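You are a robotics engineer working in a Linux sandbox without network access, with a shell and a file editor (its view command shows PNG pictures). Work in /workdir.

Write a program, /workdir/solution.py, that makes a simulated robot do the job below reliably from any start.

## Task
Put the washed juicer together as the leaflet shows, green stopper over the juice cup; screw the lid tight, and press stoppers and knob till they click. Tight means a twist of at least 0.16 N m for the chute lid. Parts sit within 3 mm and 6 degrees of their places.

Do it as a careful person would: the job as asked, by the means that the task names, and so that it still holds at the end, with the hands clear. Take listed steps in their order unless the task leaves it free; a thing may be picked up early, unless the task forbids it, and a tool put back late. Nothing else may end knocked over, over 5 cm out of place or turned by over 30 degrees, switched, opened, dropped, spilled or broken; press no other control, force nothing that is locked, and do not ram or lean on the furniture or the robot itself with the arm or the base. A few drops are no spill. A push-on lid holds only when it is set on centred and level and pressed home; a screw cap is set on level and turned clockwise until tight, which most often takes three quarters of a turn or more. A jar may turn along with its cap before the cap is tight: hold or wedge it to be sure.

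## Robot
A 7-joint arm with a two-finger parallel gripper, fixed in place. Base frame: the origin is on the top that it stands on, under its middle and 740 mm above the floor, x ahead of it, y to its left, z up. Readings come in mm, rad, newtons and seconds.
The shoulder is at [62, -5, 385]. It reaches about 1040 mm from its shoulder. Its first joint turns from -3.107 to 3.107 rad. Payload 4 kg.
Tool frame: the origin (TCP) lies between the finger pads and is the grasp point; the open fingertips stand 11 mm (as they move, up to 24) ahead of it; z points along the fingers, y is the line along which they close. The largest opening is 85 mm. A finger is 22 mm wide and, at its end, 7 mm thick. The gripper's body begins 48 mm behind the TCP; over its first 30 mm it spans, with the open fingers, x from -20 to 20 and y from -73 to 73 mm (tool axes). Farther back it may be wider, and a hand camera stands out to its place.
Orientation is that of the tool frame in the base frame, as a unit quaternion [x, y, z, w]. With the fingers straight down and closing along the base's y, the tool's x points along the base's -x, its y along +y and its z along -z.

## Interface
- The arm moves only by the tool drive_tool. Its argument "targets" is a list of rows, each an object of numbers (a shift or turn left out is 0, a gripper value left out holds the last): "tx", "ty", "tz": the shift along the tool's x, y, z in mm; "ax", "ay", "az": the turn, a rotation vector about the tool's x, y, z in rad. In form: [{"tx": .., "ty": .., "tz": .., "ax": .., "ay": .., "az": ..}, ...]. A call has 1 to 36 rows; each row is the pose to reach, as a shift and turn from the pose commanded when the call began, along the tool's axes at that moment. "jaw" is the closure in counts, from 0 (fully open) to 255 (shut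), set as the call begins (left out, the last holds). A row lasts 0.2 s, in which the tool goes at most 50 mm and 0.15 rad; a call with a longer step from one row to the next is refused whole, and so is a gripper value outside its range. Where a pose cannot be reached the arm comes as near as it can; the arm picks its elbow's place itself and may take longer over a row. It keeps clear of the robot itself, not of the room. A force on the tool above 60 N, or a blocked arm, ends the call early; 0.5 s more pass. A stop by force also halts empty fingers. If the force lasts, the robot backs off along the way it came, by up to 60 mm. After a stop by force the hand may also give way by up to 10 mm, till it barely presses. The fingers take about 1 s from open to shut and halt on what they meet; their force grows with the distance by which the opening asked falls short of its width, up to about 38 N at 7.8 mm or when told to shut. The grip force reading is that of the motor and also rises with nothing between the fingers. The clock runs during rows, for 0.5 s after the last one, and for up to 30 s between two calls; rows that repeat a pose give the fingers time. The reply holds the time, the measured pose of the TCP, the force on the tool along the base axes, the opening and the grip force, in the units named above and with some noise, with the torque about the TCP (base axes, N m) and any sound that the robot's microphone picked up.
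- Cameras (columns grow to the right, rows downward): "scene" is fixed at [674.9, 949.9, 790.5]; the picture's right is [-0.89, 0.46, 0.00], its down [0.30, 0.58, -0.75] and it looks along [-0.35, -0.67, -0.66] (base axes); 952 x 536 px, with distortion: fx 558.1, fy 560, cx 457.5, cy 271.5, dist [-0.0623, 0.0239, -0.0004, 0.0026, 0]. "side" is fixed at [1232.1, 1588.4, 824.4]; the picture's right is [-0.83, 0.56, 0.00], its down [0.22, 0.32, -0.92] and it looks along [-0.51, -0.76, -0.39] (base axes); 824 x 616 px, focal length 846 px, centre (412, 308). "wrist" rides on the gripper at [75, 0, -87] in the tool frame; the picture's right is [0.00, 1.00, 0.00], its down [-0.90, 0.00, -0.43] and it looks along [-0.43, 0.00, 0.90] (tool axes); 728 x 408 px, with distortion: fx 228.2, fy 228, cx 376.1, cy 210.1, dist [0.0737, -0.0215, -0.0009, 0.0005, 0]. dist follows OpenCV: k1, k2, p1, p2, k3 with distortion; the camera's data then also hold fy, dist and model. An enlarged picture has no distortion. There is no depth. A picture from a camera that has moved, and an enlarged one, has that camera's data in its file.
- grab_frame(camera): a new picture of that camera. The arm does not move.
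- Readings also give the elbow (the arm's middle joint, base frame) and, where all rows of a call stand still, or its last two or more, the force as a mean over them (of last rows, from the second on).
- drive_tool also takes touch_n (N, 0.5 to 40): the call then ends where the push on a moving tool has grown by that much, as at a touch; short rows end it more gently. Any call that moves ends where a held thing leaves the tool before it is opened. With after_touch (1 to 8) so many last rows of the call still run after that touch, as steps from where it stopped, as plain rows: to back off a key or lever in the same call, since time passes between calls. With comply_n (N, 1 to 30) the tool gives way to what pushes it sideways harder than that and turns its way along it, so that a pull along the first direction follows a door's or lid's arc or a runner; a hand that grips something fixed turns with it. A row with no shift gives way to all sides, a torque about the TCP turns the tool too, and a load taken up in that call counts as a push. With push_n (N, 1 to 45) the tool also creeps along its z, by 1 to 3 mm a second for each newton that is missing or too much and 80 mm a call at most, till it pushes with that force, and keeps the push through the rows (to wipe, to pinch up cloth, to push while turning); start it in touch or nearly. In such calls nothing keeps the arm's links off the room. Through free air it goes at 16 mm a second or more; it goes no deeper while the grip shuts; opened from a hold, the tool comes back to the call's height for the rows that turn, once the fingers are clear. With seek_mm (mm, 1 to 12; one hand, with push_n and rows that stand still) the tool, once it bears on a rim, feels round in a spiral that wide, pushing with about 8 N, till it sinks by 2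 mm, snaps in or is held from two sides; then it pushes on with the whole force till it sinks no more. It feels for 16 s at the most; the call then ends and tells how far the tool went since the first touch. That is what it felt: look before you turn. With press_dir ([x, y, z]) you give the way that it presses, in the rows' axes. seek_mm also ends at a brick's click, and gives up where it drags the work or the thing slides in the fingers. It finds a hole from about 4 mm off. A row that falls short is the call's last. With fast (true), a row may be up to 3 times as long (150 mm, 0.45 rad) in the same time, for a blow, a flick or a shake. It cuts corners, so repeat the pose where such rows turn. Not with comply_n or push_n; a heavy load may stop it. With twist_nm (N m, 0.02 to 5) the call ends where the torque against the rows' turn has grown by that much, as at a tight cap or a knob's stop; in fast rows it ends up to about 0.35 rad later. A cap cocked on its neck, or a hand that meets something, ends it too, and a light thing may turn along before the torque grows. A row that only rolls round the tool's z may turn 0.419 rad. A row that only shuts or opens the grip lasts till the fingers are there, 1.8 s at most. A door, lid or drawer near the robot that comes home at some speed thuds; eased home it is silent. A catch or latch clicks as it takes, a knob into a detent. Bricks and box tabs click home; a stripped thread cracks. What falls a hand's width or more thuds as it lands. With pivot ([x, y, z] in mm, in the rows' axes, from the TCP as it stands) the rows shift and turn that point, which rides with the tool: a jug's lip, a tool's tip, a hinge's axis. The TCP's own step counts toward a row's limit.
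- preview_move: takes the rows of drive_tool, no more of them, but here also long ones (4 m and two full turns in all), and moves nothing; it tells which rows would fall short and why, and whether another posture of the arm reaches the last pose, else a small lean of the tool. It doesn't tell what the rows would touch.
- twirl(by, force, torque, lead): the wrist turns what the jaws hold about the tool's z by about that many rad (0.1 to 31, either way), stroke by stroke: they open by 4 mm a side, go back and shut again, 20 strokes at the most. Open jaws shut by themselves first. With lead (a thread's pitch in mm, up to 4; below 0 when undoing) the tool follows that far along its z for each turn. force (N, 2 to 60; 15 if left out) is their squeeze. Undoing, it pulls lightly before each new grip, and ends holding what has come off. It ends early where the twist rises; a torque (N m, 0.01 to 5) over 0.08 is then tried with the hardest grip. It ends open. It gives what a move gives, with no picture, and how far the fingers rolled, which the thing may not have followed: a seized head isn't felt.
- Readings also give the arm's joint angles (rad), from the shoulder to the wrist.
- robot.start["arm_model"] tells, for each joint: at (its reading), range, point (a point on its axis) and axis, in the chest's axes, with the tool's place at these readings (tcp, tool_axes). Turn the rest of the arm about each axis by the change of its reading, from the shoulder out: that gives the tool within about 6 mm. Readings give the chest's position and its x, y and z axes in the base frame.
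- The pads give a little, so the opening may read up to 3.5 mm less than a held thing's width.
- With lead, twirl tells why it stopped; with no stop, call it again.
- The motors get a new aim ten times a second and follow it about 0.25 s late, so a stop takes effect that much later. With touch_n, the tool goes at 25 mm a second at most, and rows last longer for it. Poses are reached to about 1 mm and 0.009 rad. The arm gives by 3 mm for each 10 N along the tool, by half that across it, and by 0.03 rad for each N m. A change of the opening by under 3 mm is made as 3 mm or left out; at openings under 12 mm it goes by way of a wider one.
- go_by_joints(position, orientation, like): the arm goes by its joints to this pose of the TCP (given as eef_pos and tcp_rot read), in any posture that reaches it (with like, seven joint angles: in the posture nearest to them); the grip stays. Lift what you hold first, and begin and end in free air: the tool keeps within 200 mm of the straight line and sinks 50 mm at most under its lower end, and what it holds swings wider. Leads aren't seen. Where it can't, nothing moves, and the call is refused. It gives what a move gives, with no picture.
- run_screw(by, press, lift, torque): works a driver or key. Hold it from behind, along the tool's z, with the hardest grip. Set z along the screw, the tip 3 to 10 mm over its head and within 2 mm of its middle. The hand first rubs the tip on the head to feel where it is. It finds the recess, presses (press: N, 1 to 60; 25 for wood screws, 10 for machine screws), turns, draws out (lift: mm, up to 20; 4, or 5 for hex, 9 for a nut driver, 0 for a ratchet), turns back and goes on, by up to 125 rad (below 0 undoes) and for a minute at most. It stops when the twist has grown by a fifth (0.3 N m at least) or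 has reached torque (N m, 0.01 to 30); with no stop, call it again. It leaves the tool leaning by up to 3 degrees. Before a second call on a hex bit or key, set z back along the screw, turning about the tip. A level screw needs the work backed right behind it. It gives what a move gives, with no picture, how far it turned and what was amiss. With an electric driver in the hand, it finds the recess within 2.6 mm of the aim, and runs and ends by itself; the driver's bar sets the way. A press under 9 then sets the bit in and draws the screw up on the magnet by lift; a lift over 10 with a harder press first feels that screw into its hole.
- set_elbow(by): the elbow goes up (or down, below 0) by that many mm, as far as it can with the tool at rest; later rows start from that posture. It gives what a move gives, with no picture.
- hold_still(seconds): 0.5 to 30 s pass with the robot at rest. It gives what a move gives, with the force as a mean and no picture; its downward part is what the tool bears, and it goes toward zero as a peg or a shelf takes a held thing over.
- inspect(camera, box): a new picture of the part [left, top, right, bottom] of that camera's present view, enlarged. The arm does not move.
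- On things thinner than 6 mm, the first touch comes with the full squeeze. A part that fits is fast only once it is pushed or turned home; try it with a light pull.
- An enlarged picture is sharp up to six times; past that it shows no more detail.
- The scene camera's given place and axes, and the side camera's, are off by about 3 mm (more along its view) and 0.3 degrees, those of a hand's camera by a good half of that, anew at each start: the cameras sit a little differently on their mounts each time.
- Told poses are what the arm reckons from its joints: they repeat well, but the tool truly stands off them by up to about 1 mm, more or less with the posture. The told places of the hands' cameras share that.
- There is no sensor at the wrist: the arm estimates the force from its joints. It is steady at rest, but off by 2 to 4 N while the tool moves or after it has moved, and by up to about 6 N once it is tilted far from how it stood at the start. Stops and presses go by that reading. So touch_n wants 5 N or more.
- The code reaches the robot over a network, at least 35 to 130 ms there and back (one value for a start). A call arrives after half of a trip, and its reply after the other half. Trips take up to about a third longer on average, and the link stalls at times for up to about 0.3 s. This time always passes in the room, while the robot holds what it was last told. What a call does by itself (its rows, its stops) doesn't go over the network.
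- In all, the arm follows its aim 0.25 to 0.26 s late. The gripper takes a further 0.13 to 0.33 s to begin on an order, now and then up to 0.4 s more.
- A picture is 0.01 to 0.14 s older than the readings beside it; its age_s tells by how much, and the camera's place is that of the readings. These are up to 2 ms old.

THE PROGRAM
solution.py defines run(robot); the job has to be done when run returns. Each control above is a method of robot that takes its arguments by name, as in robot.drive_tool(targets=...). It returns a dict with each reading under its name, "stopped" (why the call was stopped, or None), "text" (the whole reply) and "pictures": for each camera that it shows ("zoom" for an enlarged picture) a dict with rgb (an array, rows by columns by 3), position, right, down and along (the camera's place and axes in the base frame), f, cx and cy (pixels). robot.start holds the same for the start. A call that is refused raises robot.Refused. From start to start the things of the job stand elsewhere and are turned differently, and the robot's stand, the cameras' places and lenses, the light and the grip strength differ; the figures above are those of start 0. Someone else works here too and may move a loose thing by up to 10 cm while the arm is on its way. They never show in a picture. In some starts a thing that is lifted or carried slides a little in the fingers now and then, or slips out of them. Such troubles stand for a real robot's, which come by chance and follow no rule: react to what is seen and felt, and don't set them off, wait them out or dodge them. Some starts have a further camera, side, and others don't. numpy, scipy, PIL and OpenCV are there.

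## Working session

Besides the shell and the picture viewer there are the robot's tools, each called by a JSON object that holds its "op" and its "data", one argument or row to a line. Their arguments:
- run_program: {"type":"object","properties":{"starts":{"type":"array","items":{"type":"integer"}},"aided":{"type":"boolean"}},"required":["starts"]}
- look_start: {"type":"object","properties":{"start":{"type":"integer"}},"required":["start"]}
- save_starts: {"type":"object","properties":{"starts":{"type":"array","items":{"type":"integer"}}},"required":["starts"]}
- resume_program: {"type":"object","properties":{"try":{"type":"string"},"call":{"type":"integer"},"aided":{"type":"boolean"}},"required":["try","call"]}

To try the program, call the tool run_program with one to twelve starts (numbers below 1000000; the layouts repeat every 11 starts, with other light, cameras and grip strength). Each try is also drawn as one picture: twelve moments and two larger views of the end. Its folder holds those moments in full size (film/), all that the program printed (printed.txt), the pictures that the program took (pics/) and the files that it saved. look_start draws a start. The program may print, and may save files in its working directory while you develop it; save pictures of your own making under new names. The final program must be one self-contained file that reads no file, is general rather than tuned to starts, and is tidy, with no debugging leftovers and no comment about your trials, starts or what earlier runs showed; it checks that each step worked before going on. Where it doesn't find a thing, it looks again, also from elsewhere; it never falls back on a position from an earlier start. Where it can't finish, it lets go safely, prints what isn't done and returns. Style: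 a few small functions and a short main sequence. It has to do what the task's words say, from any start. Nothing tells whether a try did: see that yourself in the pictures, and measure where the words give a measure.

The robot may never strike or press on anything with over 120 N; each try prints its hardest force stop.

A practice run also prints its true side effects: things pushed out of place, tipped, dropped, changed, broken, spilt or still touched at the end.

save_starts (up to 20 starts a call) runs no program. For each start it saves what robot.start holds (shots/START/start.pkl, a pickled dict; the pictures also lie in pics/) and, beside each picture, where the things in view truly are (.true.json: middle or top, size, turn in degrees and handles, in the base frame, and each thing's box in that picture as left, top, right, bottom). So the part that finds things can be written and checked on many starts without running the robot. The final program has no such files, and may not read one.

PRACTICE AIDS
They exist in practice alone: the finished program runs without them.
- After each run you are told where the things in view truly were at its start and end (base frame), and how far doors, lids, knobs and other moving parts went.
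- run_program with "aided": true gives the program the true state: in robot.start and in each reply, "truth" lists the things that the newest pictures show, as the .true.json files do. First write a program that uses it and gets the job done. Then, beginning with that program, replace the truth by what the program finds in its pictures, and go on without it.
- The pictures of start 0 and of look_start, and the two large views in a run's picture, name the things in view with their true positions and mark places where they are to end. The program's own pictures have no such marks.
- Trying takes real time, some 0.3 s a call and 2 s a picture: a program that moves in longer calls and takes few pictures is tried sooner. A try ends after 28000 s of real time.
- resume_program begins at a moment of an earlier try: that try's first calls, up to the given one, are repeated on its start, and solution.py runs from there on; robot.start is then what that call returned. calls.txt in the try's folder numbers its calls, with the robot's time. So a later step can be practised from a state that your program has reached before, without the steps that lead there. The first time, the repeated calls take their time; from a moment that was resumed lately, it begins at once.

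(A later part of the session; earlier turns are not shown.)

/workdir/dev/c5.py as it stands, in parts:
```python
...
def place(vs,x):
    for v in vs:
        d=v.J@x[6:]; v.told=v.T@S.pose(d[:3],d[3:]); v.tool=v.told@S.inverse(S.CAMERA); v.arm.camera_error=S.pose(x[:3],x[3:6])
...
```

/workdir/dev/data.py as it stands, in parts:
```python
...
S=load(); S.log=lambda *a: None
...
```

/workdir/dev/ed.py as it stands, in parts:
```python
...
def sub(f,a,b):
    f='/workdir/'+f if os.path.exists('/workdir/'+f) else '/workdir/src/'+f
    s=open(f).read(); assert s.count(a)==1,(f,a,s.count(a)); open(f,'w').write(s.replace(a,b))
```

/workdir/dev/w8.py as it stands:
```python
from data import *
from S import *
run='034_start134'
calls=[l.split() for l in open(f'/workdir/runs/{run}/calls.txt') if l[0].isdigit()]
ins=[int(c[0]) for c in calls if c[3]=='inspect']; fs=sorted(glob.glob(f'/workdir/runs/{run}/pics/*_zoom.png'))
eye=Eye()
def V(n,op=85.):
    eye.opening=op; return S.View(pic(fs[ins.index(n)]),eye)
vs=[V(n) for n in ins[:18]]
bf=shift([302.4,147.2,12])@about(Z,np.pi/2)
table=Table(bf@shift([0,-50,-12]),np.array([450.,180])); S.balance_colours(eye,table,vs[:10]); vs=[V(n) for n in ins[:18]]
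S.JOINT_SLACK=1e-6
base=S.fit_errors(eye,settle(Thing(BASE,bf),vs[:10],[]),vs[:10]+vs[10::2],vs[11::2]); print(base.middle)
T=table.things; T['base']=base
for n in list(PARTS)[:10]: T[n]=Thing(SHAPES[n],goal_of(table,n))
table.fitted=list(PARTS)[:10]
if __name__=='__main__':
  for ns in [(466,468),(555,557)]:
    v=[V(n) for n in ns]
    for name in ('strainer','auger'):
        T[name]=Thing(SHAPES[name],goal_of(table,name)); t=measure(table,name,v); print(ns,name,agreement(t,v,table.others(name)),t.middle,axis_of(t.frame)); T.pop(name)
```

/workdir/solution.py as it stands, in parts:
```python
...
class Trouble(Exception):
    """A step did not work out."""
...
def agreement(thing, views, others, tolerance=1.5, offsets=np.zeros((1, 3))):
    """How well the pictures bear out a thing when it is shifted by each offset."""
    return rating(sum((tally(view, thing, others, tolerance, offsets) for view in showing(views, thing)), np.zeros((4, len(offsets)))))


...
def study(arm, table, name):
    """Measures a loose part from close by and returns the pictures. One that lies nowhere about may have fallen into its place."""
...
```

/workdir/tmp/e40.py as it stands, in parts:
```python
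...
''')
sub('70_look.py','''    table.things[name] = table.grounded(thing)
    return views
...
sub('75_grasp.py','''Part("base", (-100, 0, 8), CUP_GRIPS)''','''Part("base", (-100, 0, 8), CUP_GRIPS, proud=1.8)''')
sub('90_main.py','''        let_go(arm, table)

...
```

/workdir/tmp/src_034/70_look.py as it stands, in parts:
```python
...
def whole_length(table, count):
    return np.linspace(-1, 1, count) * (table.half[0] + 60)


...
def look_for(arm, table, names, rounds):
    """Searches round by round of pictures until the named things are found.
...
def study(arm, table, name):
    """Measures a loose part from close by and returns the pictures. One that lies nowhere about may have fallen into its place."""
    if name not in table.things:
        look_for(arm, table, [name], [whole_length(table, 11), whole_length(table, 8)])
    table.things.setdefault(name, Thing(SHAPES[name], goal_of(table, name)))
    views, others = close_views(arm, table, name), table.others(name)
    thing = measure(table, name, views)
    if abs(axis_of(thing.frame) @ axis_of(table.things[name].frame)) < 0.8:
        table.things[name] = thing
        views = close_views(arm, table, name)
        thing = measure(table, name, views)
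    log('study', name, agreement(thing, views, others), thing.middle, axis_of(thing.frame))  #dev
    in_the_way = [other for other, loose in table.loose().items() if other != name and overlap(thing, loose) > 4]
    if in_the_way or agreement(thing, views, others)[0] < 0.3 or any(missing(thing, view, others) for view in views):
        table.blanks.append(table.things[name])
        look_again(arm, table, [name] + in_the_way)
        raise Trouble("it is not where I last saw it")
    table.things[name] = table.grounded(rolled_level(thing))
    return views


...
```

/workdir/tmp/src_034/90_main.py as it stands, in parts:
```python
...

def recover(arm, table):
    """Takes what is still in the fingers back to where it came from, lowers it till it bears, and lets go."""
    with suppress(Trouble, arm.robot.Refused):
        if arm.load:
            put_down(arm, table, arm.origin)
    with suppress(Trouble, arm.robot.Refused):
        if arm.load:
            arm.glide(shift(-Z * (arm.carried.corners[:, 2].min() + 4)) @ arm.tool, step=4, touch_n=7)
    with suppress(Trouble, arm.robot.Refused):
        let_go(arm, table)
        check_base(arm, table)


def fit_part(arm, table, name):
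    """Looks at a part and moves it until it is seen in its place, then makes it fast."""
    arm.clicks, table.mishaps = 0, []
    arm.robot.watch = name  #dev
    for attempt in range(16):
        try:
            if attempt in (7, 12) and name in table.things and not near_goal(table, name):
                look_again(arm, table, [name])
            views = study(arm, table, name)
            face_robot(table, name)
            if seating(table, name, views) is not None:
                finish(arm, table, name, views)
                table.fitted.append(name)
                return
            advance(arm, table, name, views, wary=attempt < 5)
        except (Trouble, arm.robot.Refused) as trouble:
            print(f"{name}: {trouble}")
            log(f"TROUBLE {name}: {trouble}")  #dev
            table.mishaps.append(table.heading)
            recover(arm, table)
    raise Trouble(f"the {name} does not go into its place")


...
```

```bash
cd /workdir; cat src/80_handle.py; cat runs/034_start134/printed.txt
```

```text
# ---------------------------------------------------------------- picking up and putting down

def check_surroundings(arm, table, centre):
    """Looks round a place for loose parts that are not where they were, and finds them again."""
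    nearby = {name: thing for name, thing in table.loose().items() if length(thing.middle - centre) < 230}
    view = arm.picture(centre + 200 * np.array([X, Y, -X, -Y]))
    doubtful = [name for name, thing in nearby.items() if missing(thing, view, table.others(name))]
    closer = {name: (arm.picture(ball(nearby[name], 15)), table.others(name)) for name in doubtful}
    gone = [name for name, (view, others) in closer.items() if missing(nudged(nearby[name], [view], others, span=4), view, others)]
    log('doubtful', doubtful, gone)  #dev
    if gone:
        look_again(arm, table, gone)
        raise Trouble("the " + " and the ".join(gone) + " had moved")


def last_look(arm, table, name, views):
    """Measures a part once more from where the hand is, and makes sure that it has stayed put."""
    thing, others = table.things[name], table.others(name)
    view = arm.picture(ball(thing, 15))
    shifted = nudged(thing, [view], others, span=16)
    here, there = (agreement(each, [view], others)[0] for each in (thing, shifted))
    log('before', name, round(here, 2), round(there, 2), shifted.middle - thing.middle, thing.middle, axis_of(thing.frame))  #dev
    if missing(thing, view, others) or (length(shifted.middle - thing.middle) > 4 and there > 1.3 * here):
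        table.things[name] = shifted
        raise Trouble("it has moved")
    table.things[name] = table.grounded(settle(thing, views + [view], others, 1.5))
    if length(turn_of(inverse(thing.frame) @ table.things[name].frame)) > 0.2:
        raise Trouble("it lies otherwise than it seemed")
    return table.things[name]


def reach_round(arm, table, name, move, views):
    """Brings the open fingers round a part."""
    if not move.grip:
        raise Trouble("I can't get the fingers round it")
    grasp = table.things[name].frame @ move.hold
    travel(arm, table, grasp @ shift(-Z * BACK_OFF), move.grip.opened, [grasp, within_reach(shift(Z * 160) @ grasp)])
    check_surroundings(arm, table, place_of(grasp))
    grasp = last_look(arm, table, name, views).frame @ move.hold
    arm.home_in(grasp @ shift(-Z * BACK_OFF))
    arm.glide(grasp, touch_n=9)
    if arm.stopped:
        raise Trouble("the fingers met something")
    arm.home_in(grasp)


def pick_up(arm, table, name, move, views):
    """Closes on a part and notes how it sits in the fingers. Returns a picture of that."""
    def centred(thing):
        return Thing(thing.shape, shift(arm.tool[:3, 1] * (inverse(move.hold) - inverse(arm.tool) @ thing.frame)[1, 3]) @ thing.frame)

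    reach_round(arm, table, name, move, views)
    arm.set_jaw(move.grip.width - move.grip.squeeze)
    if arm.grip_force < 3 or not max(1.2, move.grip.width - 5.5) < arm.opening < move.grip.width + 3:
        raise Trouble(f"the fingers closed to {arm.opening} mm")
    thing = centred(table.things.pop(name))
    arm.load = Thing(thing.shape, inverse(arm.tool) @ thing.frame)  #dev
    view = arm.picture(ball(thing, 15))
    seen = refine(thing, [view], table.others(name), (0, 0, 0, 1.5, 1.5, 0.5), reach=1.5)
    log('held', name, 'correction', (seen.middle - thing.middle) @ arm.tool[:3, :3])  #dev
    arm.load, arm.load_name, arm.origin = Thing(thing.shape, inverse(arm.tool) @ centred(seen).frame), name, thing.frame
    draw_out(arm, table)
    return view


def draw_out(arm, table):
    """Brings the part in the fingers out from under the plate of the robot's stand, if it reaches under it."""
    ways = np.outer(np.arange(0, 60, 4), unit(arm.carried.middle * [1, 1, 0]))
    way = ways[np.argmax(table.room_distance(arm.carried.corners + ways[:, None]).min(1) > 4)]
    if way.any():
        arm.origin = shift(way) @ arm.origin
        arm.follow(shift([0 * Z, 6 * Z, 6 * Z + way]) @ arm.tool)


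def edge_profiles(view, load, points):
    """How much of an edge a picture shows above and below points of the load, in steps of 0.1 mm."""
    placed = carry(view.tool @ load.frame, points)
    pixels = view.project(placed[:, None] + np.outer(np.arange(-120, 121) / 10, view.camera[:3, 1]))
    slopes = np.sum(np.gradient(sample(view.smooth, pixels), axis=1) ** 2, -1) * view.holds(pixels)
    slopes /= slopes + 9 * np.median(np.append(slopes[slopes > 0], 1))
    return slopes - ndimage.uniform_filter1d(slopes, 25)


def has_slid(arm, first_view):
    """Whether the edges of the part in the fingers have shifted since a first picture was taken."""
    view = arm.picture(ball(arm.carried, 15))
    keep('load', name=arm.robot.watch, load=arm.load.frame, first=dump(first_view), now=dump(view), error=arm.camera_error, gains=arm.gains, truth=arm.robot.true)  #dev
    points, normals, weights = first_view.outline(Thing(arm.load.shape, first_view.tool @ arm.load.frame), [])
    before, after = (edge_profiles(each, arm.load, points) for each in (first_view, view))
    weights = weights * normals[:, 1] ** 2
    matches = np.array([np.sum(weights @ (before[:, 100:-100] * after[:, start:start + 41])) for start in range(201)])
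    log('slid?', (np.argmax(matches) - 100) / 10, round(matches[92:109].max() / np.r_[matches[:88], matches[113:]].max(), 2))  #dev
    return weights.sum() > 5 and matches[87:114].max() < 0.75 * np.r_[matches[:85], matches[116:]].max()


def turn_drum(table, towards):
    """The drum has some play in its collar. Notes that one of its sockets is now turned towards this place."""
    x, y, _ = carry(inverse(table.things["drum"].frame), towards)
    table.things["drum"] = Thing(DRUM, table.things["drum"].frame @ about(Z, np.arctan(y / x)))
    log('drum turned', round(57.3 * np.arctan(y / x), 1))  #dev


def sighted(thing, view, others):
    """A standing thing drawn onto the nearest edges of a picture, or onto others a little farther off if those match much better."""
    starts = thing, nudged(thing, [view], others, span=3.2)
    near, far = (refine(start, [view], others, (0, 0, 0, 1.5, 1.5, 0.5), reach=2) for start in starts)
    return far if agreement(far, [view], others, 0.7)[0] > 1.2 * agreement(near, [view], others, 0.7)[0] + 0.1 else near


def aim(arm, table, name, target):
    """How far a thing, or the drum's socket under a target, lies to the side of its known place, seen from where the hand is."""
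    known, view, others = table.things[name], arm.picture(ball(target, 20)), table.others(name) + [arm.carried] * bool(arm.load)
    if name == "drum" and length((target.middle - known.middle)[:2]) > DRUM.radius:
        known = min((Thing(detail, known.frame) for detail in DRUM.details), key=lambda each: length(each.middle - target.middle))
        turn_drum(table, nudged(known, [view], others, (known.frame[:3, 0] / 4, known.frame[:3, 1]), 10).middle)
    seen = sighted(Thing(known.shape, table.things[name].frame), view, others)
    log('aim', name, seen.middle - known.middle)  #dev
    return shift((seen.middle - known.middle) * [1, 1, 0])


def entry_height(table, shape, goal):
    """How far above its goal a part that comes straight down first nears anything."""
    lifts = np.arange(0, 100, 2.0)
    gaps = table.clearance(shift(np.outer(lifts, Z)) @ goal, (shape.corners, np.zeros(len(shape.corners))))
    return lifts[gaps < 4].max(initial=0)


def lower(arm, part, seated):
    """Lowers the part in the fingers to its seat. Where it stops short it is tried again, also a little to each side."""
    end = shift(-Z * part.overshoot) @ seated
    for force, aside in zip([7] + [part.push] * 6, 1.2 * np.array([0 * X, 0 * X, 0 * X, X, -X, Y, -Y])):
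        if aside.any():
            arm.home_in(shift(aside + Z * (arm.tool[2, 3] - end[2, 3] + 3)) @ end)
        arm.glide(shift(aside) @ end, step=4, touch_n=force)
        log('down off', place_of(arm.tool) - place_of(seated))  #dev
        if arm.tool[2, 3] < seated[2, 3] + part.proud + 0.5:
            return
    if arm.tool[2, 3] > seated[2, 3] + 7.5:
        raise Trouble("it does not go in")


def put_down(arm, table, goal, support=None, first_view=None):
    """Carries the part in the fingers over its goal, sees that it is still held as it was, and lowers it. Returns where it went."""
    shape, seated = arm.load.shape, goal @ inverse(arm.load.frame)
    entry = entry_height(table, shape, goal)
    arm.follow(np.array([arm.tool, shift(Z * 50) @ arm.tool]))
    travel(arm, table, shift(Z * (entry + 25)) @ seated, onward=[seated, seated @ shift(-Z * BACK_OFF)])
    if support:
        seated = aim(arm, table, support, Thing(shape, goal)) @ seated
    if first_view and has_slid(arm, first_view):
        raise Trouble("it slid in the fingers")
    arm.home_in(shift(Z * (entry + 3)) @ seated)
    lower(arm, PARTS[arm.load_name], seated)
    return Thing(shape, seated @ arm.load.frame)


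def let_go(arm, table):
    """Opens the fingers and backs off."""
    if arm.load:
        table.things[arm.load_name], arm.load = arm.carried, None
    if arm.grip_force > 3:
        arm.set_jaw(arm.opening + RELEASE)
    arm.glide(within_reach(arm.tool @ shift(-Z * BACK_OFF)))


def move_part(arm, table, name, move, views, wary=False):
    first_view = pick_up(arm, table, name, move, views)
    placed = put_down(arm, table, move.goal, move.final and PARTS[name].on, move.final and wary and first_view)
    let_go(arm, table)
    if move.final:
        table.things[name] = placed


def make_room(arm, table, name):
    """Takes the nearest loose neighbour of a part to a free spot."""
    above = table.things[name].middle + Z * 50
    gaps = {other: length(thing.corners - above).min() for other, thing in table.loose().items() if other != name}
    for other in sorted((other for other in gaps if gaps[other] < 150), key=gaps.get):
        views = study(arm, table, other)
        for rest in resting_places(table, other):
            move = best_move(table, other, table.things[other].frame, rest)
            if move.grip:
                move.final = False
                return move_part(arm, table, other, move, views)
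    raise Trouble("I can't get the fingers round it")


def advance(arm, table, name, views, wary):
    """Takes a part one move nearer to its place, or first makes room for the hand."""
    move = plan(table, name, table.things[name].frame, resting_places(table, name))
    if move.grip:
        move_part(arm, table, name, move, views, wary)
    else:
        make_room(arm, table, name)
yellow stopper: it has not clicked
strainer: it slipped out of the fingers
strainer: it is not where I last saw it
auger: it slid in the fingers
The juicer is put together.
```

```bash
cd /workdir; grep -n "^def search" -A45 src/60_fit.py; sed -n 15,75p src/50_world.py
```

```text
169:def search(name, views, table):
170-    """How well a thing matches the pictures at best, and in which pose. Standing counts as likelier than lying."""
171-    shape, others = SHAPES[name], table.others(name)
172-    ground = table.vacant_ground(others)
173-    best = standing = best_of([Thing(shape.core, shift(spot)) for spot in upright_spots(shape, views, others, *ground)], views, table, others)
174-    if not shape.round:
175-        return best_of(turned(best[1], shape, views) if best[1] else [], views, table, others)
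176-    for spot in coloured_spots(shape, views, others, *ground) if best[0] < SURE and shape is not STAND else ():
177-        score, thing = best_of(lying(shape, views, table, spot), views, table, others)
178-        best = (score, thing) if score > max(best[0], 1.1 * standing[0]) else best
179-        if best[0] > SURE:
180-            break
181-    return best
182-
        return carry(self.frame, self.shape.middle)

    @property
    def corners(self):
        return carry(self.frame, self.shape.corners)

    def distance(self, points):
        return self.shape.distance(carry(inverse(self.frame), points))


class Table:
    """What is known of the mat and of the things on and around it. The mat's y points towards the robot."""

    def __init__(self, mat, half):
        self.mat, self.half, self.things, self.fitted = mat, half, {}, []
        self.heading, self.mishaps = np.eye(4), []  # the tool pose last made for, and those at which something went wrong
        self.blanks = []  # things that a close look did not bear out

    def others(self, name):
        return [thing for other, thing in self.things.items() if other != name]

    def loose(self):
        return {name: thing for name, thing in self.things.items() if name in PARTS and name not in self.fitted}

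    def credit(self, thing):
        """How far a match can be trusted: less for each time that the same was looked for there in vain."""
        return 0.85 ** sum(blank.shape is thing.shape and length(blank.middle - thing.middle) < 15 for blank in self.blanks)

    def slabs(self):
        """The frames, half sides and heights of what things rest on: the mat, and the tray of the motor base."""
        base = self.things.get("base")
        return [(self.mat, self.half, MAT_TOP)] + ([(shift(-Z * base.frame[2, 3]) @ base.frame, TRAY_HALF, TRAY_TOP)] if base else [])

    def ground(self, places):
        """The height of the ground under places."""
        return np.max([top * np.all(abs(carry(inverse(frame), places)[..., :2]) < half, -1) for frame, half, top in self.slabs()], 0)

    def levels(self, spot, radius):
        """The heights that the ground has near a spot."""
        return np.unique(self.ground(spot + radius * about(Z, full_turn(12))[:, :3, 0]))

    def grounded(self, thing):
        """A thing that seems a little above or in the ground, set on it."""
        height = np.min(thing.corners[:, 2] - self.ground(thing.corners * 0.9 + thing.middle * 0.1))
        return Thing(thing.shape, shift(-Z * height) @ thing.frame) if abs(height) < 3.5 else thing

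    def has_room(self, places):
        """Whether things can be at these places: over the table's top, and outside the robot's stand and the leaflet."""
        x, y, _ = np.moveaxis(carry(inverse(self.mat), places), -1, 0)
        return (abs(x) < self.half[0] + END_STRIP) & (y > -self.half[1] - FAR_STRIP) & (self.room_distance(places) > 0)

    def vacant_ground(self, things):
        """A fine grid of places on and around the mat, and which of them these things leave free."""
        x, y = np.meshgrid(*(np.arange(-half - END_STRIP, half + END_STRIP, 3.0) for half in self.half))
        places = carry(self.mat, np.dstack([x, y, 0 * x]))
        places[..., 2] = self.ground(places)
        vacant = self.has_room(places)
        for thing in things:
            vacant &= length(places[..., :2] - thing.middle[:2]) > thing.shape.radius
        return places, vacant
```

```bash
cd /workdir; cat > tmp/e_final.py <<'EOF'
from ed import sub
sub('70_look.py','''    """Measures a loose part from close by and returns the pictures. One that lies nowhere about may have fallen into its place."""
    if name not in table.things:
        look_for(arm, table, [name], [whole_length(table, 11), whole_length(table, 8)])
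''','''    """Measures a loose part from close by and returns the pictures.

    One that lies nowhere about may have fallen into its place, but must show clearly there: the empty place matches a little, too."""
    if name not in table.things:
        look_for(arm, table, [name], [whole_length(table, 11), whole_length(table, 8)])
    least = 0.3 if name in table.things else 0.42
''')
sub('70_look.py','agreement(thing, views, others)[0] < 0.3 or','agreement(thing, views, others)[0] < least or')
sub('90_main.py','''    arm.clicks, table.mishaps = 0, []
''','''    arm.clicks, table.mishaps, times_lost = 0, [], 0
''')
sub('90_main.py','''            recover(arm, table)
    raise Trouble''','''            recover(arm, table)
        times_lost = 0 if name in table.things else times_lost + 1
        if times_lost > 4:
            raise Trouble(f"I can't find the {name}")
    raise Trouble''')
EOF
PYTHONPATH=dev python3 tmp/e_final.py && dev/build.sh && diff tmp/solution_034.py solution.py; awk 'length>150' solution.py | wc -l; cat dev/data.py | head -30; ls dev/S.py tmp/S.py 2>/dev/null
```

```text
1200c1200,1202
<     """Measures a loose part from close by and returns the pictures. One that lies nowhere about may have fallen into its place."""
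---
>     """Measures a loose part from close by and returns the pictures.
> 
>     One that lies nowhere about may have fallen into its place, but must show clearly there: the empty place matches a little, too."""
1202a1205
>     least = 0.3 if name in table.things else 0.42
1211c1214
<     if in_the_way or agreement(thing, views, others)[0] < 0.3 or any(missing(thing, view, others) for view in views):
---
>     if in_the_way or agreement(thing, views, others)[0] < least or any(missing(thing, view, others) for view in views):
1752c1755
<     arm.clicks, table.mishaps = 0, []
---
>     arm.clicks, table.mishaps, times_lost = 0, [], 0
1767a1771,1773
>         times_lost = 0 if name in table.things else times_lost + 1
>         if times_lost > 4:
>             raise Trouble(f"I can't find the {name}")
0
import sys,glob,json,pickle,re,numpy as np,cv2,importlib,os,types
from PIL import Image
np.set_printoptions(suppress=True,precision=2,linewidth=200)
def load():
    m=types.ModuleType('S'); sys.modules['S']=m
    src=''.join(open(f).read() for f in sorted(glob.glob('/workdir/src/*.py')))
    open('/workdir/tmp/S_%d.py'%os.getuid(),'w').write(src)
    exec(compile(src,'/workdir/tmp/S_%d.py'%os.getuid(),'exec'),m.__dict__); return m
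S=load(); S.log=lambda *a: None
KEY={'clear juice cup':'juice cup','black pulp cup':'pulp cup','green froth sieve':'sieve','juicer drum':'drum','orange shaft seal':'seal','grey wiper frame':'wiper','mesh strainer':'strainer','brown auger':'auger','red hopper':'hopper','black pusher':'pusher','mesh brush':'brush','green juice stopper':'green stopper','yellow pulp stopper':'yellow stopper','chute lid':'lid','speed knob':'knob','juicer motor base':'base'}
def truth(n):
    out={}
    for f in glob.glob(f'/workdir/shots/{n%11}/pics/*.true.json'):
        for t in json.load(open(f))['things']:
            if t['name'] in KEY: out[KEY[t['name']]]=t
    return out
class Eye:
    def __init__(s): s.camera_error=np.eye(4); s.opening=85.; s.gains=np.ones(3); s.joints=np.zeros(7); s.joint_errors=np.zeros(7)
    corrected=S.Arm.corrected
def pic(f):
    p=json.load(open(f[:-4]+'.json')); p['rgb']=np.array(Image.open(f).convert('RGB')); return p
def views(run,eye=None,pat='*_zoom.png'):
    eye=eye or Eye()
    return [S.View(pic(f),eye) for f in sorted(glob.glob(f'{run}/pics/{pat}'))]
def survey(n):
    return views(f'/workdir/runs/007_start{n+11}')
def draw(v,things,scale=2,sp=1.5,img=None):
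    im=cv2.resize(v.rgb,None,fx=scale,fy=scale,interpolation=cv2.INTER_CUBIC) if img is None else img
    for t in things:
        p,_,w=t.shape.edges(S.carry(S.inverse(t.frame),S.place_of(v.camera)))
```

```bash
cd /workdir; cat > tmp/e_final2.py <<'EOF'
from ed import sub
sub('90_main.py','arm.clicks, table.mishaps, times_lost = 0, [], 0','arm.clicks, table.mishaps, last_seen = 0, [], 0')
sub('90_main.py','''            views = study(arm, table, name)
''','''            views, last_seen = study(arm, table, name), attempt
''')
sub('90_main.py','''        times_lost = 0 if name in table.things else times_lost + 1
        if times_lost > 4:
''','''        if name not in table.things and attempt > last_seen + 3:
''')
EOF
PYTHONPATH=dev python3 tmp/e_final2.py && dev/build.sh && diff tmp/solution_034.py solution.py
cat > dev/x1.py <<'EOF'
from w8 import *
import types
arm=types.SimpleNamespace()
S.look_for=lambda *a: None
S.look_again=lambda arm,table,names:[table.things.pop(n) for n in names]
S.close_views=lambda arm,table,name:[V(555),V(557)]
T.pop('strainer',None)
try:
    S.study(arm,table,'strainer'); print('ACCEPTED')
except S.Trouble as t: print('rejected:',t,'strainer' in T)
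EOF
cd dev; time python3 x1.py; cd ..; python3 -m pyflakes solution.py 2>&1 | head
```

```text
1200c1200,1202
<     """Measures a loose part from close by and returns the pictures. One that lies nowhere about may have fallen into its place."""
---
>     """Measures a loose part from close by and returns the pictures.
> 
>     One that lies nowhere about may have fallen into its place, but must show clearly there: the empty place matches a little, too."""
1202a1205
>     least = 0.3 if name in table.things else 0.42
1211c1214
<     if in_the_way or agreement(thing, views, others)[0] < 0.3 or any(missing(thing, view, others) for view in views):
---
>     if in_the_way or agreement(thing, views, others)[0] < least or any(missing(thing, view, others) for view in views):
1752c1755
<     arm.clicks, table.mishaps = 0, []
---
>     arm.clicks, table.mishaps, last_seen = 0, [], 0
1757c1760
<             views = study(arm, table, name)
---
>             views, last_seen = study(arm, table, name), attempt
1767a1771,1772
>         if name not in table.things and attempt > last_seen + 3:
>             raise Trouble(f"I can't find the {name}")
[302.84 146.75  88.  ]
rejected: it is not where I last saw it False
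python3.13: No module named pyflakes
real	0m10.130s
user	0m9.663s
sys	0m0.554s
```

{"op": "run_program", "data": {
  "starts": [143,144,145,146,147,148,149,150,151,152],
  "aided": false
}}

```text
start 143: the program ran to its end; ended at 1231 s after 540 calls; force stops 0; side effects: none; picture: runs/035_start143/film.png
truly, at the start (base frame, mm): clear juice cup middle [421.0, 72.0, 55.0], turned -2.0 degrees; black pulp cup middle [520.0, -215.0, 55.0], turned 103.0 degrees; green froth sieve middle [525.0, 506.0, 27.0], turned 40.0 degrees; juicer drum middle [198.0, -204.0, 40.0], turned -97.0 degrees; orange shaft seal middle [491.0, 4.0, 22.0], turned -166.0 degrees; grey wiper frame middle [412.0, -236.0, 45.0], turned 8.0 degrees; mesh strainer middle [452.0, -70.0, 52.0], turned 101.0 degrees; brown auger middle [523.0, 290.0, 48.0], turned -133.0 degrees; red hopper middle [218.0, 476.0, 32.0], turned -143.0 degrees; black pusher middle [391.0, 594.0, 19.0], turned -161.0 degrees; mesh brush middle [442.0, 492.0, 61.0], turned 90.0 degrees; green juice stopper middle [378.0, -128.0, 21.0], turned 99.0 degrees; yellow pulp stopper middle [425.0, 136.0, 21.0], turned -162.0 degrees; chute lid middle [237.0, 327.0, 68.0], turned 90.0 degrees; speed knob middle [552.0, -45.0, 13.0], turned 96.0 degrees; juicer motor base middle [302.0, 97.0, 88.0], turned 90.0 degrees
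truly, at the end (base frame, mm): clear juice cup middle [302.0, 197.0, 63.0], turned 118.0 degrees; black pulp cup middle [303.0, -3.0, 63.0], turned 88.0 degrees; green froth sieve middle [302.0, 199.0, 100.0], turned -80.0 degrees; juicer drum middle [302.0, 98.0, 155.0], turned 90.0 degrees; orange shaft seal middle [302.0, 97.0, 137.0], turned 148.0 degrees; grey wiper frame middle [303.0, 98.0, 164.0], turned -23.0 degrees; mesh strainer middle [303.0, 98.0, 171.0], turned 42.0 degrees; brown auger middle [302.0, 98.0, 183.0], turned 167.0 degrees; red hopper middle [302.0, 97.0, 275.0], turned 174.0 degrees; black pusher middle [302.0, 98.0, 271.0], turned -55.0 degrees; mesh brush middle [247.0, -25.0, 69.0], turned 89.0 degrees; green juice stopper middle [302.0, 179.0, 163.0], turned 79.0 degrees; yellow pulp stopper middle [303.0, 17.0, 163.0], turned -99.0 degrees; chute lid middle [302.0, 98.0, 226.0], turned 16.0 degrees; speed knob middle [247.0, 219.0, 32.0], turned -15.0 degrees; juicer motor base middle [302.0, 97.0, 88.0], turned 90.0 degrees
The juicer is put together.

start 144: the program ran to its end; ended at 2879 s after 960 calls; force stops 0; side effects: juicer pulp cup on the floor; picture: runs/035_start144/film.png
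truly, at the start (base frame, mm): clear juice cup middle [553.0, -313.0, 55.0], turned -45.0 degrees; black pulp cup middle [-226.0, -491.0, 29.0], turned -81.0 degrees; green froth sieve middle [758.0, -403.0, 23.0], turned -84.0 degrees; juicer drum middle [69.0, -238.0, 40.0], turned -83.0 degrees; orange shaft seal middle [339.0, -363.0, 22.0], turned 92.0 degrees; grey wiper frame middle [-96.0, -335.0, 45.0], turned 164.0 degrees; mesh strainer middle [4.0, -472.0, 52.0], turned -89.0 degrees; brown auger middle [448.0, -429.0, 48.0], turned 30.0 degrees; red hopper middle [710.0, -157.0, 32.0], turned -86.0 degrees; black pusher middle [538.0, -435.0, 59.0], turned -176.0 degrees; mesh brush middle [692.0, -392.0, 61.0], turned 0.0 degrees; green juice stopper middle [284.0, -452.0, 21.0], turned 152.0 degrees; yellow pulp stopper middle [165.0, -450.0, 21.0], turned 19.0 degrees; chute lid middle [536.0, -135.0, 68.0], turned -113.0 degrees; speed knob middle [89.0, -386.0, 22.0], turned -46.0 degrees; juicer motor base middle [297.0, -252.0, 88.0], turned 0.0 degrees
truly, at the end (base frame, mm): clear juice cup middle [397.0, -252.0, 63.0], turned -120.0 degrees; black pulp cup middle [-133.0, -1017.0, -711.0], turned 36.0 degrees; green froth sieve middle [759.0, -403.0, 23.0], turned -83.0 degrees; juicer drum middle [69.0, -238.0, 40.0], turned -83.0 degrees; orange shaft seal middle [339.0, -363.0, 22.0], turned 91.0 degrees; grey wiper frame middle [-96.0, -335.0, 45.0], turned 164.0 degrees; mesh strainer middle [4.0, -472.0, 52.0], turned -89.0 degrees; brown auger middle [448.0, -429.0, 48.0], turned 30.0 degrees; red hopper middle [710.0, -157.0, 32.0], turned -86.0 degrees; black pusher middle [538.0, -435.0, 59.0], turned -176.0 degrees; mesh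 brush middle [175.0, -198.0, 69.0], turned 90.0 degrees; green juice stopper middle [287.0, -457.0, 20.0], turned 45.0 degrees; yellow pulp stopper middle [166.0, -449.0, 21.0], turned 26.0 degrees; chute lid middle [575.0, -154.0, 68.0], turned -106.0 degrees; speed knob middle [419.0, -197.0, 32.0], turned -76.0 degrees; juicer motor base middle [297.0, -252.0, 88.0], turned 0.0 degrees
pulp cup: it slipped out of the fingers
pulp cup: it is not where I last saw it
pulp cup: it is not where I last saw it
pulp cup: it is not where I last saw it
pulp cup: it does not go in
pulp cup: it does not go in
pulp cup: it slipped out of the fingers
pulp cup: it is not where I last saw it
pulp cup: it is not where I last saw it
pulp cup: it is not where I last saw it
pulp cup: it is not where I last saw it
pulp cup: it is not where I last saw it
pulp cup: it is not where I last saw it
Stopped, because I can't find the pulp cup. Not done: pulp cup, sieve, drum, yellow stopper, green stopper, seal, wiper, strainer, auger, lid, hopper, pusher.

start 145: the program ran to its end; ended at 1174 s after 541 calls; force stops 0; side effects: none; picture: runs/035_start145/film.png
truly, at the start (base frame, mm): clear juice cup middle [518.0, 507.0, 55.0], turned -142.0 degrees; black pulp cup middle [430.0, -280.0, 55.0], turned -74.0 degrees; green froth sieve middle [366.0, 617.0, 21.0], turned -113.0 degrees; juicer drum middle [198.0, -188.0, 40.0], turned 100.0 degrees; orange shaft seal middle [482.0, 231.0, 22.0], turned -128.0 degrees; grey wiper frame middle [365.0, -142.0, 45.0], turned -178.0 degrees; mesh strainer middle [519.0, -82.0, 52.0], turned 36.0 degrees; brown auger middle [463.0, 351.0, 48.0], turned 5.0 degrees; red hopper middle [189.0, 514.0, 32.0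], turned 84.0 degrees; black pusher middle [401.0, 499.0, 59.0], turned 92.0 degrees; mesh brush middle [442.0, 542.0, 61.0], turned 90.0 degrees; green juice stopper middle [335.0, -227.0, 21.0], turned 37.0 degrees; yellow pulp stopper middle [452.0, 184.0, 21.0], turned -177.0 degrees; chute lid middle [237.0, 377.0, 68.0], turned 90.0 degrees; speed knob middle [513.0, 43.0, 22.0], turned -56.0 degrees; juicer motor base middle [302.0, 147.0, 88.0], turned 90.0 degrees
truly, at the end (base frame, mm): clear juice cup middle [302.0, 247.0, 63.0], turned -8.0 degrees; black pulp cup middle [302.0, 47.0, 63.0], turned -89.0 degrees; green froth sieve middle [301.0, 246.0, 100.0], turned 98.0 degrees; juicer drum middle [301.0, 146.0, 155.0], turned 91.0 degrees; orange shaft seal middle [302.0, 146.0, 137.0], turned -69.0 degrees; grey wiper frame middle [301.0, 146.0, 164.0], turned 138.0 degrees; mesh strainer middle [302.0, 146.0, 171.0], turned 68.0 degrees; brown auger middle [301.0, 147.0, 183.0], turned -145.0 degrees; red hopper middle [301.0, 146.0, 275.0], turned -169.0 degrees; black pusher middle [301.0, 146.0, 271.0], turned -25.0 degrees; mesh brush middle [247.0, 26.0, 69.0], turned 105.0 degrees; green juice stopper middle [300.0, 227.0, 163.0], turned 113.0 degrees; yellow pulp stopper middle [303.0, 65.0, 163.0], turned -73.0 degrees; chute lid middle [301.0, 146.0, 226.0], turned 16.0 degrees; speed knob middle [247.0, 269.0, 32.0], turned -146.0 degrees; juicer motor base middle [302.0, 147.0, 88.0], turned 90.0 degrees
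yellow stopper: it has not clicked
The juicer is put together.

start 146: the program ran to its end; ended at 1235 s after 563 calls; force stops 0; side effects: none; picture: runs/035_start146/film.png
truly, at the start (base frame, mm): clear juice cup middle [481.0, 438.0, 55.0], turned 176.0 degrees; black pulp cup middle [528.0, -193.0, 55.0], turned -46.0 degrees; green froth sieve middle [512.0, 715.0, 21.0], turned -102.0 degrees; juicer drum middle [292.0, -53.0, 40.0], turned 90.0 degrees; orange shaft seal middle [480.0, 250.0, 22.0], turned -15.0 degrees; grey wiper frame middle [427.0, -53.0, 45.0], turned 90.0 degrees; mesh strainer middle [542.0, -32.0, 52.0], turned -2.0 degrees; brown auger middle [504.0, 565.0, 48.0], turned -76.0 degrees; red hopper middle [287.0, 622.0, 32.0], turned 90.0 degrees; black pusher middle [396.0, 633.0, 59.0], turned 4.0 degrees; mesh brush middle [492.0, 642.0, 61.0], turned 90.0 degrees; green juice stopper middle [590.0, 54.0, 13.0], turned 4.0 degrees; yellow pulp stopper middle [482.0, 371.0, 21.0], turned -165.0 degrees; chute lid middle [257.0, 497.0, 68.0], turned 7.0 degrees; speed knob middle [448.0, 43.0, 22.0], turned 173.0 degrees; leaflet middle [70.0, 454.0, 133.0], turned 89.0 degrees
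truly, at the end (base frame, mm): clear juice cup middle [353.0, 348.0, 63.0], turned -34.0 degrees; black pulp cup middle [353.0, 148.0, 63.0], turned 149.0 degrees; green froth sieve middle [353.0, 349.0, 100.0], turned -40.0 degrees; juicer drum middle [353.0, 248.0, 155.0], turned 90.0 degrees; orange shaft seal middle [353.0, 247.0, 137.0], turned -90.0 degrees; grey wiper frame middle [352.0, 248.0, 164.0], turned 152.0 degrees; mesh strainer middle [353.0, 248.0, 171.0], turned -61.0 degrees; brown auger middle [351.0, 247.0, 183.0], turned -91.0 degrees; red hopper middle [353.0, 249.0, 275.0], turned -104.0 degrees; black pusher middle [353.0, 249.0, 271.0], turned -11.0 degrees; mesh brush middle [298.0, 125.0, 69.0], turned 165.0 degrees; green juice stopper middle [353.0, 329.0, 163.0], turned 94.0 degrees; yellow pulp stopper middle [353.0, 167.0, 163.0], turned -51.0 degrees; chute lid middle [353.0, 248.0, 226.0], turned -52.0 degrees; speed knob middle [297.0, 369.0, 32.0], turned 138.0 degrees; juicer motor base middle [352.0, 247.0, 88.0], turned 90.0 degrees
The juicer is put together.

start 147: the program ran to its end; ended at 1281 s after 588 calls; force stops 0; side effects: none; picture: runs/035_start147/film.png
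truly, at the start (base frame, mm): clear juice cup middle [575.0, 73.0, 55.0], turned 66.0 degrees; black pulp cup middle [219.0, -510.0, 55.0], turned -56.0 degrees; green froth sieve middle [727.0, 224.0, 25.0], turned 56.0 degrees; juicer drum middle [57.0, -272.0, 40.0], turned -133.0 degrees; orange shaft seal middle [656.0, -118.0, 11.0], turned 45.0 degrees; grey wiper frame middle [100.0, -417.0, 45.0], turned -130.0 degrees; mesh strainer middle [225.0, -358.0, 52.0], turned 62.0 degrees; brown auger middle [598.0, -47.0, 48.0], turned 148.0 degrees; red hopper middle [602.0, 240.0, 32.0], turned 132.0 degrees; black pusher middle [655.0, 8.0, 59.0], turned -154.0 degrees; mesh brush middle [731.0, 106.0, 61.0], turned 45.0 degrees; green juice stopper middle [312.0, -377.0, 21.0], turned 175.0 degrees; yellow pulp stopper middle [354.0, -253.0, 21.0], turned -110.0 degrees; chute lid middle [477.0, 158.0, 68.0], turned 133.0 degrees; speed knob middle [503.0, -225.0, 22.0], turned 11.0 degrees; juicer motor base middle [353.0, -74.0, 88.0], turned 45.0 degrees
truly, at the end (base frame, mm): clear juice cup middle [424.0, -4.0, 63.0], turned -173.0 degrees; black pulp cup middle [283.0, -145.0, 63.0], turned -68.0 degrees; green froth sieve middle [424.0, -5.0, 100.0], turned -133.0 degrees; juicer drum middle [353.0, -74.0, 155.0], turned 45.0 degrees; orange shaft seal middle [353.0, -74.0, 137.0], turned -165.0 degrees; grey wiper frame middle [354.0, -74.0, 164.0], turned -145.0 degrees; mesh strainer middle [353.0, -74.0, 171.0], turned 34.0 degrees; brown auger middle [353.0, -73.0, 183.0], turned 118.0 degrees; red hopper middle [352.0, -74.0, 275.0], turned -108.0 degrees; black pusher middle [353.0, -74.0, 271.0], turned 87.0 degrees; mesh brush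 middle [228.0, -122.0, 69.0], turned -115.0 degrees; green juice stopper middle [410.0, -16.0, 163.0], turned 46.0 degrees; yellow pulp stopper middle [296.0, -131.0, 163.0], turned -167.0 degrees; chute lid middle [353.0, -74.0, 226.0], turned 59.0 degrees; speed knob middle [400.0, 51.0, 32.0], turned 41.0 degrees; juicer motor base middle [353.0, -74.0, 88.0], turned 45.0 degrees
pusher: it slid in the fingers
The juicer is put together.

start 148: the program ran to its end; ended at 1193 s after 530 calls; force stops 0; side effects: none; picture: runs/035_start148/film.png
truly, at the start (base frame, mm): clear juice cup middle [556.0, 463.0, 55.0], turned 54.0 degrees; black pulp cup middle [396.0, -100.0, 55.0], turned -104.0 degrees; green froth sieve middle [434.0, 519.0, 27.0], turned -165.0 degrees; juicer drum middle [276.0, -167.0, 40.0], turned 99.0 degrees; orange shaft seal middle [462.0, 313.0, 22.0], turned 159.0 degrees; grey wiper frame middle [422.0, -241.0, 45.0], turned -87.0 degrees; mesh strainer middle [546.0, 146.0, 52.0], turned -170.0 degrees; brown auger middle [575.0, 338.0, 48.0], turned 43.0 degrees; red hopper middle [287.0, 522.0, 32.0], turned 90.0 degrees; black pusher middle [469.0, 645.0, 19.0], turned 24.0 degrees; mesh brush middle [492.0, 542.0, 61.0], turned 90.0 degrees; green juice stopper middle [549.0, -162.0, 21.0], turned 139.0 degrees; yellow pulp stopper middle [483.0, 218.0, 21.0], turned -142.0 degrees; chute lid middle [287.0, 377.0, 68.0], turned 90.0 degrees; speed knob middle [475.0, -147.0, 22.0], turned -135.0 degrees; juicer motor base middle [352.0, 147.0, 88.0], turned 90.0 degrees
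truly, at the end (base frame, mm): clear juice cup middle [353.0, 248.0, 63.0], turned 54.0 degrees; black pulp cup middle [353.0, 47.0, 63.0], turned -89.0 degrees; green froth sieve middle [353.0, 247.0, 100.0], turned 105.0 degrees; juicer drum middle [352.0, 146.0, 155.0], turned 90.0 degrees; orange shaft seal middle [352.0, 147.0, 137.0], turned 176.0 degrees; grey wiper frame middle [351.0, 145.0, 164.0], turned 93.0 degrees; mesh strainer middle [352.0, 146.0, 171.0], turned 175.0 degrees; brown auger middle [352.0, 146.0, 183.0], turned 133.0 degrees; red hopper middle [353.0, 146.0, 275.0], turned 60.0 degrees; black pusher middle [352.0, 145.0, 271.0], turned 138.0 degrees; mesh brush middle [298.0, 25.0, 69.0], turned -90.0 degrees; green juice stopper middle [352.0, 227.0, 163.0], turned 118.0 degrees; yellow pulp stopper middle [353.0, 65.0, 163.0], turned -101.0 degrees; chute lid middle [352.0, 146.0, 226.0], turned 45.0 degrees; speed knob middle [297.0, 269.0, 32.0], turned -44.0 degrees; juicer motor base middle [352.0, 147.0, 88.0], turned 90.0 degrees
drum: the drum had moved
The juicer is put together.

start 149: the program ran to its end; ended at 1992 s after 869 calls; force stops 0; side effects: pressed on wallx+ with the arm or base; picture: runs/035_start149/film.png
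truly, at the start (base frame, mm): clear juice cup middle [894.0, 73.0, 55.0], turned 11.0 degrees; black pulp cup middle [104.0, -499.0, 29.0], turned 121.0 degrees; green froth sieve middle [818.0, 189.0, 22.0], turned -124.0 degrees; juicer drum middle [112.0, -249.0, 40.0], turned -111.0 degrees; orange shaft seal middle [670.0, -107.0, 22.0], turned -100.0 degrees; grey wiper frame middle [303.0, -271.0, 45.0], turned -46.0 degrees; mesh strainer middle [211.0, -374.0, 52.0], turned 52.0 degrees; brown auger middle [517.0, -176.0, 48.0], turned 156.0 degrees; red hopper middle [632.0, 277.0, 32.0], turned 95.0 degrees; black pusher middle [711.0, -47.0, 59.0], turned 55.0 degrees; mesh brush middle [802.0, 106.0, 61.0], turned 45.0 degrees; green juice stopper middle [581.0, -82.0, 21.0], turned 159.0 degrees; yellow pulp stopper middle [640.0, -128.0, 21.0], turned 103.0 degrees; chute lid middle [540.0, 134.0, 68.0], turned 45.0 degrees; speed knob middle [630.0, 47.0, 22.0], turned 142.0 degrees; juicer motor base middle [424.0, -74.0, 88.0], turned 45.0 degrees
truly, at the end (base frame, mm): clear juice cup middle [495.0, -3.0, 63.0], turned -94.0 degrees; black pulp cup middle [353.0, -145.0, 63.0], turned -69.0 degrees; green froth sieve middle [496.0, -2.0, 100.0], turned -36.0 degrees; juicer drum middle [424.0, -73.0, 155.0], turned 46.0 degrees; orange shaft seal middle [424.0, -74.0, 137.0], turned -30.0 degrees; grey wiper frame middle [425.0, -73.0, 164.0], turned 90.0 degrees; mesh strainer middle [425.0, -73.0, 171.0], turned -21.0 degrees; brown auger middle [423.0, -73.0, 183.0], turned -76.0 degrees; red hopper middle [424.0, -73.0, 275.0], turned 80.0 degrees; black pusher middle [424.0, -72.0, 271.0], turned -108.0 degrees; mesh brush middle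 [298.0, -121.0, 69.0], turned 136.0 degrees; green juice stopper middle [480.0, -15.0, 163.0], turned 120.0 degrees; yellow pulp stopper middle [368.0, -132.0, 163.0], turned -116.0 degrees; chute lid middle [424.0, -73.0, 226.0], turned -150.0 degrees; speed knob middle [471.0, 51.0, 32.0], turned 62.0 degrees; juicer motor base middle [424.0, -74.0, 88.0], turned 45.0 degrees
pulp cup: stopped in row 2: the arm was blocked (upper arm on something outside); the commanded pose is now the measured one
pulp cup: stopped in row 2: the arm was blocked (upper arm on something outside); the commanded pose is now the measured one
yellow stopper: the fingers closed to 10.4 mm
yellow stopper: it is not where I last saw it
yellow stopper: it slipped out of the fingers
yellow stopper: it slipped out of the fingers
green stopper: it has not clicked
The juicer is put together.

start 150: the program ran to its end; ended at 1216 s after 567 calls; force stops 0; side effects: none; picture: runs/035_start150/film.png
truly, at the start (base frame, mm): clear juice cup middle [651.0, 78.0, 55.0], turned 112.0 degrees; black pulp cup middle [294.0, -513.0, 55.0], turned 112.0 degrees; green froth sieve middle [742.0, 154.0, 27.0], turned 177.0 degrees; juicer drum middle [180.0, -202.0, 40.0], turned 44.0 degrees; orange shaft seal middle [657.0, -190.0, 11.0], turned 46.0 degrees; grey wiper frame middle [302.0, -265.0, 45.0], turned -50.0 degrees; mesh strainer middle [327.0, -405.0, 52.0], turned -47.0 degrees; brown auger middle [688.0, -46.0, 48.0], turned -127.0 degrees; red hopper middle [626.0, 261.0, 32.0], turned 83.0 degrees; black pusher middle [776.0, 11.0, 59.0], turned 179.0 degrees; mesh brush middle [802.0, 106.0, 61.0], turned 45.0 degrees; green juice stopper middle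 [183.0, -423.0, 21.0], turned 131.0 degrees; yellow pulp stopper middle [467.0, -200.0, 21.0], turned 132.0 degrees; chute lid middle [540.0, 134.0, 68.0], turned 45.0 degrees; speed knob middle [539.0, -302.0, 15.0], turned 87.0 degrees; juicer motor base middle [424.0, -74.0, 88.0], turned 45.0 degrees
truly, at the end (base frame, mm): clear juice cup middle [495.0, -4.0, 63.0], turned 98.0 degrees; black pulp cup middle [354.0, -145.0, 63.0], turned -53.0 degrees; green froth sieve middle [496.0, -5.0, 100.0], turned 42.0 degrees; juicer drum middle [424.0, -74.0, 155.0], turned 47.0 degrees; orange shaft seal middle [424.0, -75.0, 137.0], turned -89.0 degrees; grey wiper frame middle [425.0, -74.0, 164.0], turned 134.0 degrees; mesh strainer middle [425.0, -74.0, 171.0], turned -148.0 degrees; brown auger middle [424.0, -74.0, 183.0], turned -127.0 degrees; red hopper middle [424.0, -75.0, 275.0], turned 68.0 degrees; black pusher middle [424.0, -75.0, 271.0], turned 165.0 degrees; mesh brush middle [299.0, -122.0, 69.0], turned -124.0 degrees; green juice stopper middle [479.0, -15.0, 163.0], turned 84.0 degrees; yellow pulp stopper middle [369.0, -133.0, 163.0], turned -96.0 degrees; chute lid middle [424.0, -74.0, 226.0], turned -73.0 degrees; speed knob middle [471.0, 51.0, 32.0], turned 46.0 degrees; juicer motor base middle [424.0, -74.0, 88.0], turned 45.0 degrees
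The juicer is put together.

start 151: the program ran to its end; ended at 1228 s after 572 calls; force stops 0; side effects: none; picture: runs/035_start151/film.png
truly, at the start (base frame, mm): clear juice cup middle [615.0, 216.0, 55.0], turned -8.0 degrees; black pulp cup middle [577.0, -326.0, 29.0], turned 3.0 degrees; green froth sieve middle [588.0, 426.0, 27.0], turned -88.0 degrees; juicer drum middle [381.0, -204.0, 40.0], turned -168.0 degrees; orange shaft seal middle [570.0, 353.0, 22.0], turned -153.0 degrees; grey wiper frame middle [513.0, -51.0, 45.0], turned -175.0 degrees; mesh strainer middle [640.0, -84.0, 52.0], turned 53.0 degrees; brown auger middle [674.0, 328.0, 48.0], turned -82.0 degrees; red hopper middle [387.0, 572.0, 32.0], turned 90.0 degrees; black pusher middle [511.0, 451.0, 59.0], turned -29.0 degrees; mesh brush middle [592.0, 592.0, 61.0], turned 90.0 degrees; green juice stopper middle [679.0, 83.0, 21.0], turned 91.0 degrees; yellow pulp stopper middle [550.0, 510.0, 21.0], turned -121.0 degrees; chute lid middle [387.0, 427.0, 68.0], turned 90.0 degrees; speed knob middle [696.0, 24.0, 10.0], turned -10.0 degrees; leaflet middle [169.0, 560.0, 133.0], turned 100.0 degrees
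truly, at the end (base frame, mm): clear juice cup middle [452.0, 298.0, 63.0], turned 82.0 degrees; black pulp cup middle [451.0, 96.0, 63.0], turned -179.0 degrees; green froth sieve middle [452.0, 298.0, 100.0], turned -133.0 degrees; juicer drum middle [452.0, 196.0, 155.0], turned 91.0 degrees; orange shaft seal middle [452.0, 196.0, 137.0], turned 88.0 degrees; grey wiper frame middle [452.0, 196.0, 164.0], turned -25.0 degrees; mesh strainer middle [451.0, 195.0, 171.0], turned -22.0 degrees; brown auger middle [452.0, 196.0, 183.0], turned 86.0 degrees; red hopper middle [452.0, 195.0, 275.0], turned -60.0 degrees; black pusher middle [452.0, 195.0, 271.0], turned -136.0 degrees; mesh brush middle [396.0, 75.0, 69.0], turned 165.0 degrees; green juice stopper middle [451.0, 277.0, 163.0], turned 115.0 degrees; yellow pulp stopper middle [453.0, 115.0, 163.0], turned -108.0 degrees; chute lid middle [452.0, 196.0, 226.0], turned -15.0 degrees; speed knob middle [397.0, 319.0, 32.0], turned -25.0 degrees; juicer motor base middle [452.0, 197.0, 88.0], turned 90.0 degrees
The juicer is put together.

start 152: the program ran to its end; ended at 1287 s after 566 calls; force stops 0; side effects: none; picture: runs/035_start152/film.png
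truly, at the start (base frame, mm): clear juice cup middle [569.0, 305.0, 55.0], turned 179.0 degrees; black pulp cup middle [408.0, -236.0, 55.0], turned -51.0 degrees; green froth sieve middle [400.0, 598.0, 27.0], turned 146.0 degrees; juicer drum middle [268.0, -138.0, 40.0], turned -90.0 degrees; orange shaft seal middle [561.0, 116.0, 22.0], turned 82.0 degrees; grey wiper frame middle [552.0, 18.0, 45.0], turned 134.0 degrees; mesh strainer middle [569.0, -275.0, 47.0], turned 26.0 degrees; brown auger middle [575.0, 635.0, 48.0], turned 159.0 degrees; red hopper middle [254.0, 580.0, 32.0], turned 58.0 degrees; black pusher middle [548.0, 476.0, 59.0], turned -35.0 degrees; mesh brush middle [492.0, 592.0, 61.0], turned 90.0 degrees; green juice stopper middle [533.0, -184.0, 21.0], turned -161.0 degrees; yellow pulp stopper middle [569.0, 365.0, 21.0], turned -110.0 degrees; chute lid middle [287.0, 427.0, 68.0], turned 90.0 degrees; speed knob middle [393.0, 491.0, 22.0], turned 134.0 degrees
truly, at the end (base frame, mm): clear juice cup middle [353.0, 297.0, 63.0], turned -125.0 degrees; black pulp cup middle [353.0, 97.0, 63.0], turned 159.0 degrees; green froth sieve middle [353.0, 299.0, 100.0], turned -110.0 degrees; juicer drum middle [352.0, 198.0, 155.0], turned 91.0 degrees; orange shaft seal middle [352.0, 197.0, 137.0], turned 38.0 degrees; grey wiper frame middle [352.0, 198.0, 164.0], turned -14.0 degrees; mesh strainer middle [352.0, 198.0, 171.0], turned -74.0 degrees; brown auger middle [352.0, 198.0, 183.0], turned 54.0 degrees; red hopper middle [351.0, 198.0, 275.0], turned 27.0 degrees; black pusher middle [351.0, 197.0, 271.0], turned -81.0 degrees; mesh brush middle [298.0, 75.0, 69.0], turned -180.0 degrees; green juice stopper middle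 [351.0, 279.0, 163.0], turned 102.0 degrees; yellow pulp stopper middle [352.0, 117.0, 163.0], turned -62.0 degrees; chute lid middle [352.0, 198.0, 226.0], turned -15.0 degrees; speed knob middle [297.0, 319.0, 32.0], turned 148.0 degrees; juicer motor base middle [352.0, 197.0, 88.0], turned 90.0 degrees
green stopper: the strainer had moved
The juicer is put together.
```

```bash
cd /workdir; cp solution.py tmp/solution_035.py; cp -r src tmp/src_035; grep -n "blocked" runs/035_start149/calls.txt | cut -c1-300; head -5 runs/035_start149/calls.txt | cut -c1-200
```

```text
1 3.7 s drive_tool
2 3.8 s inspect
3 5.3 s drive_tool
4 5.3 s inspect
5 7.0 s drive_tool
```

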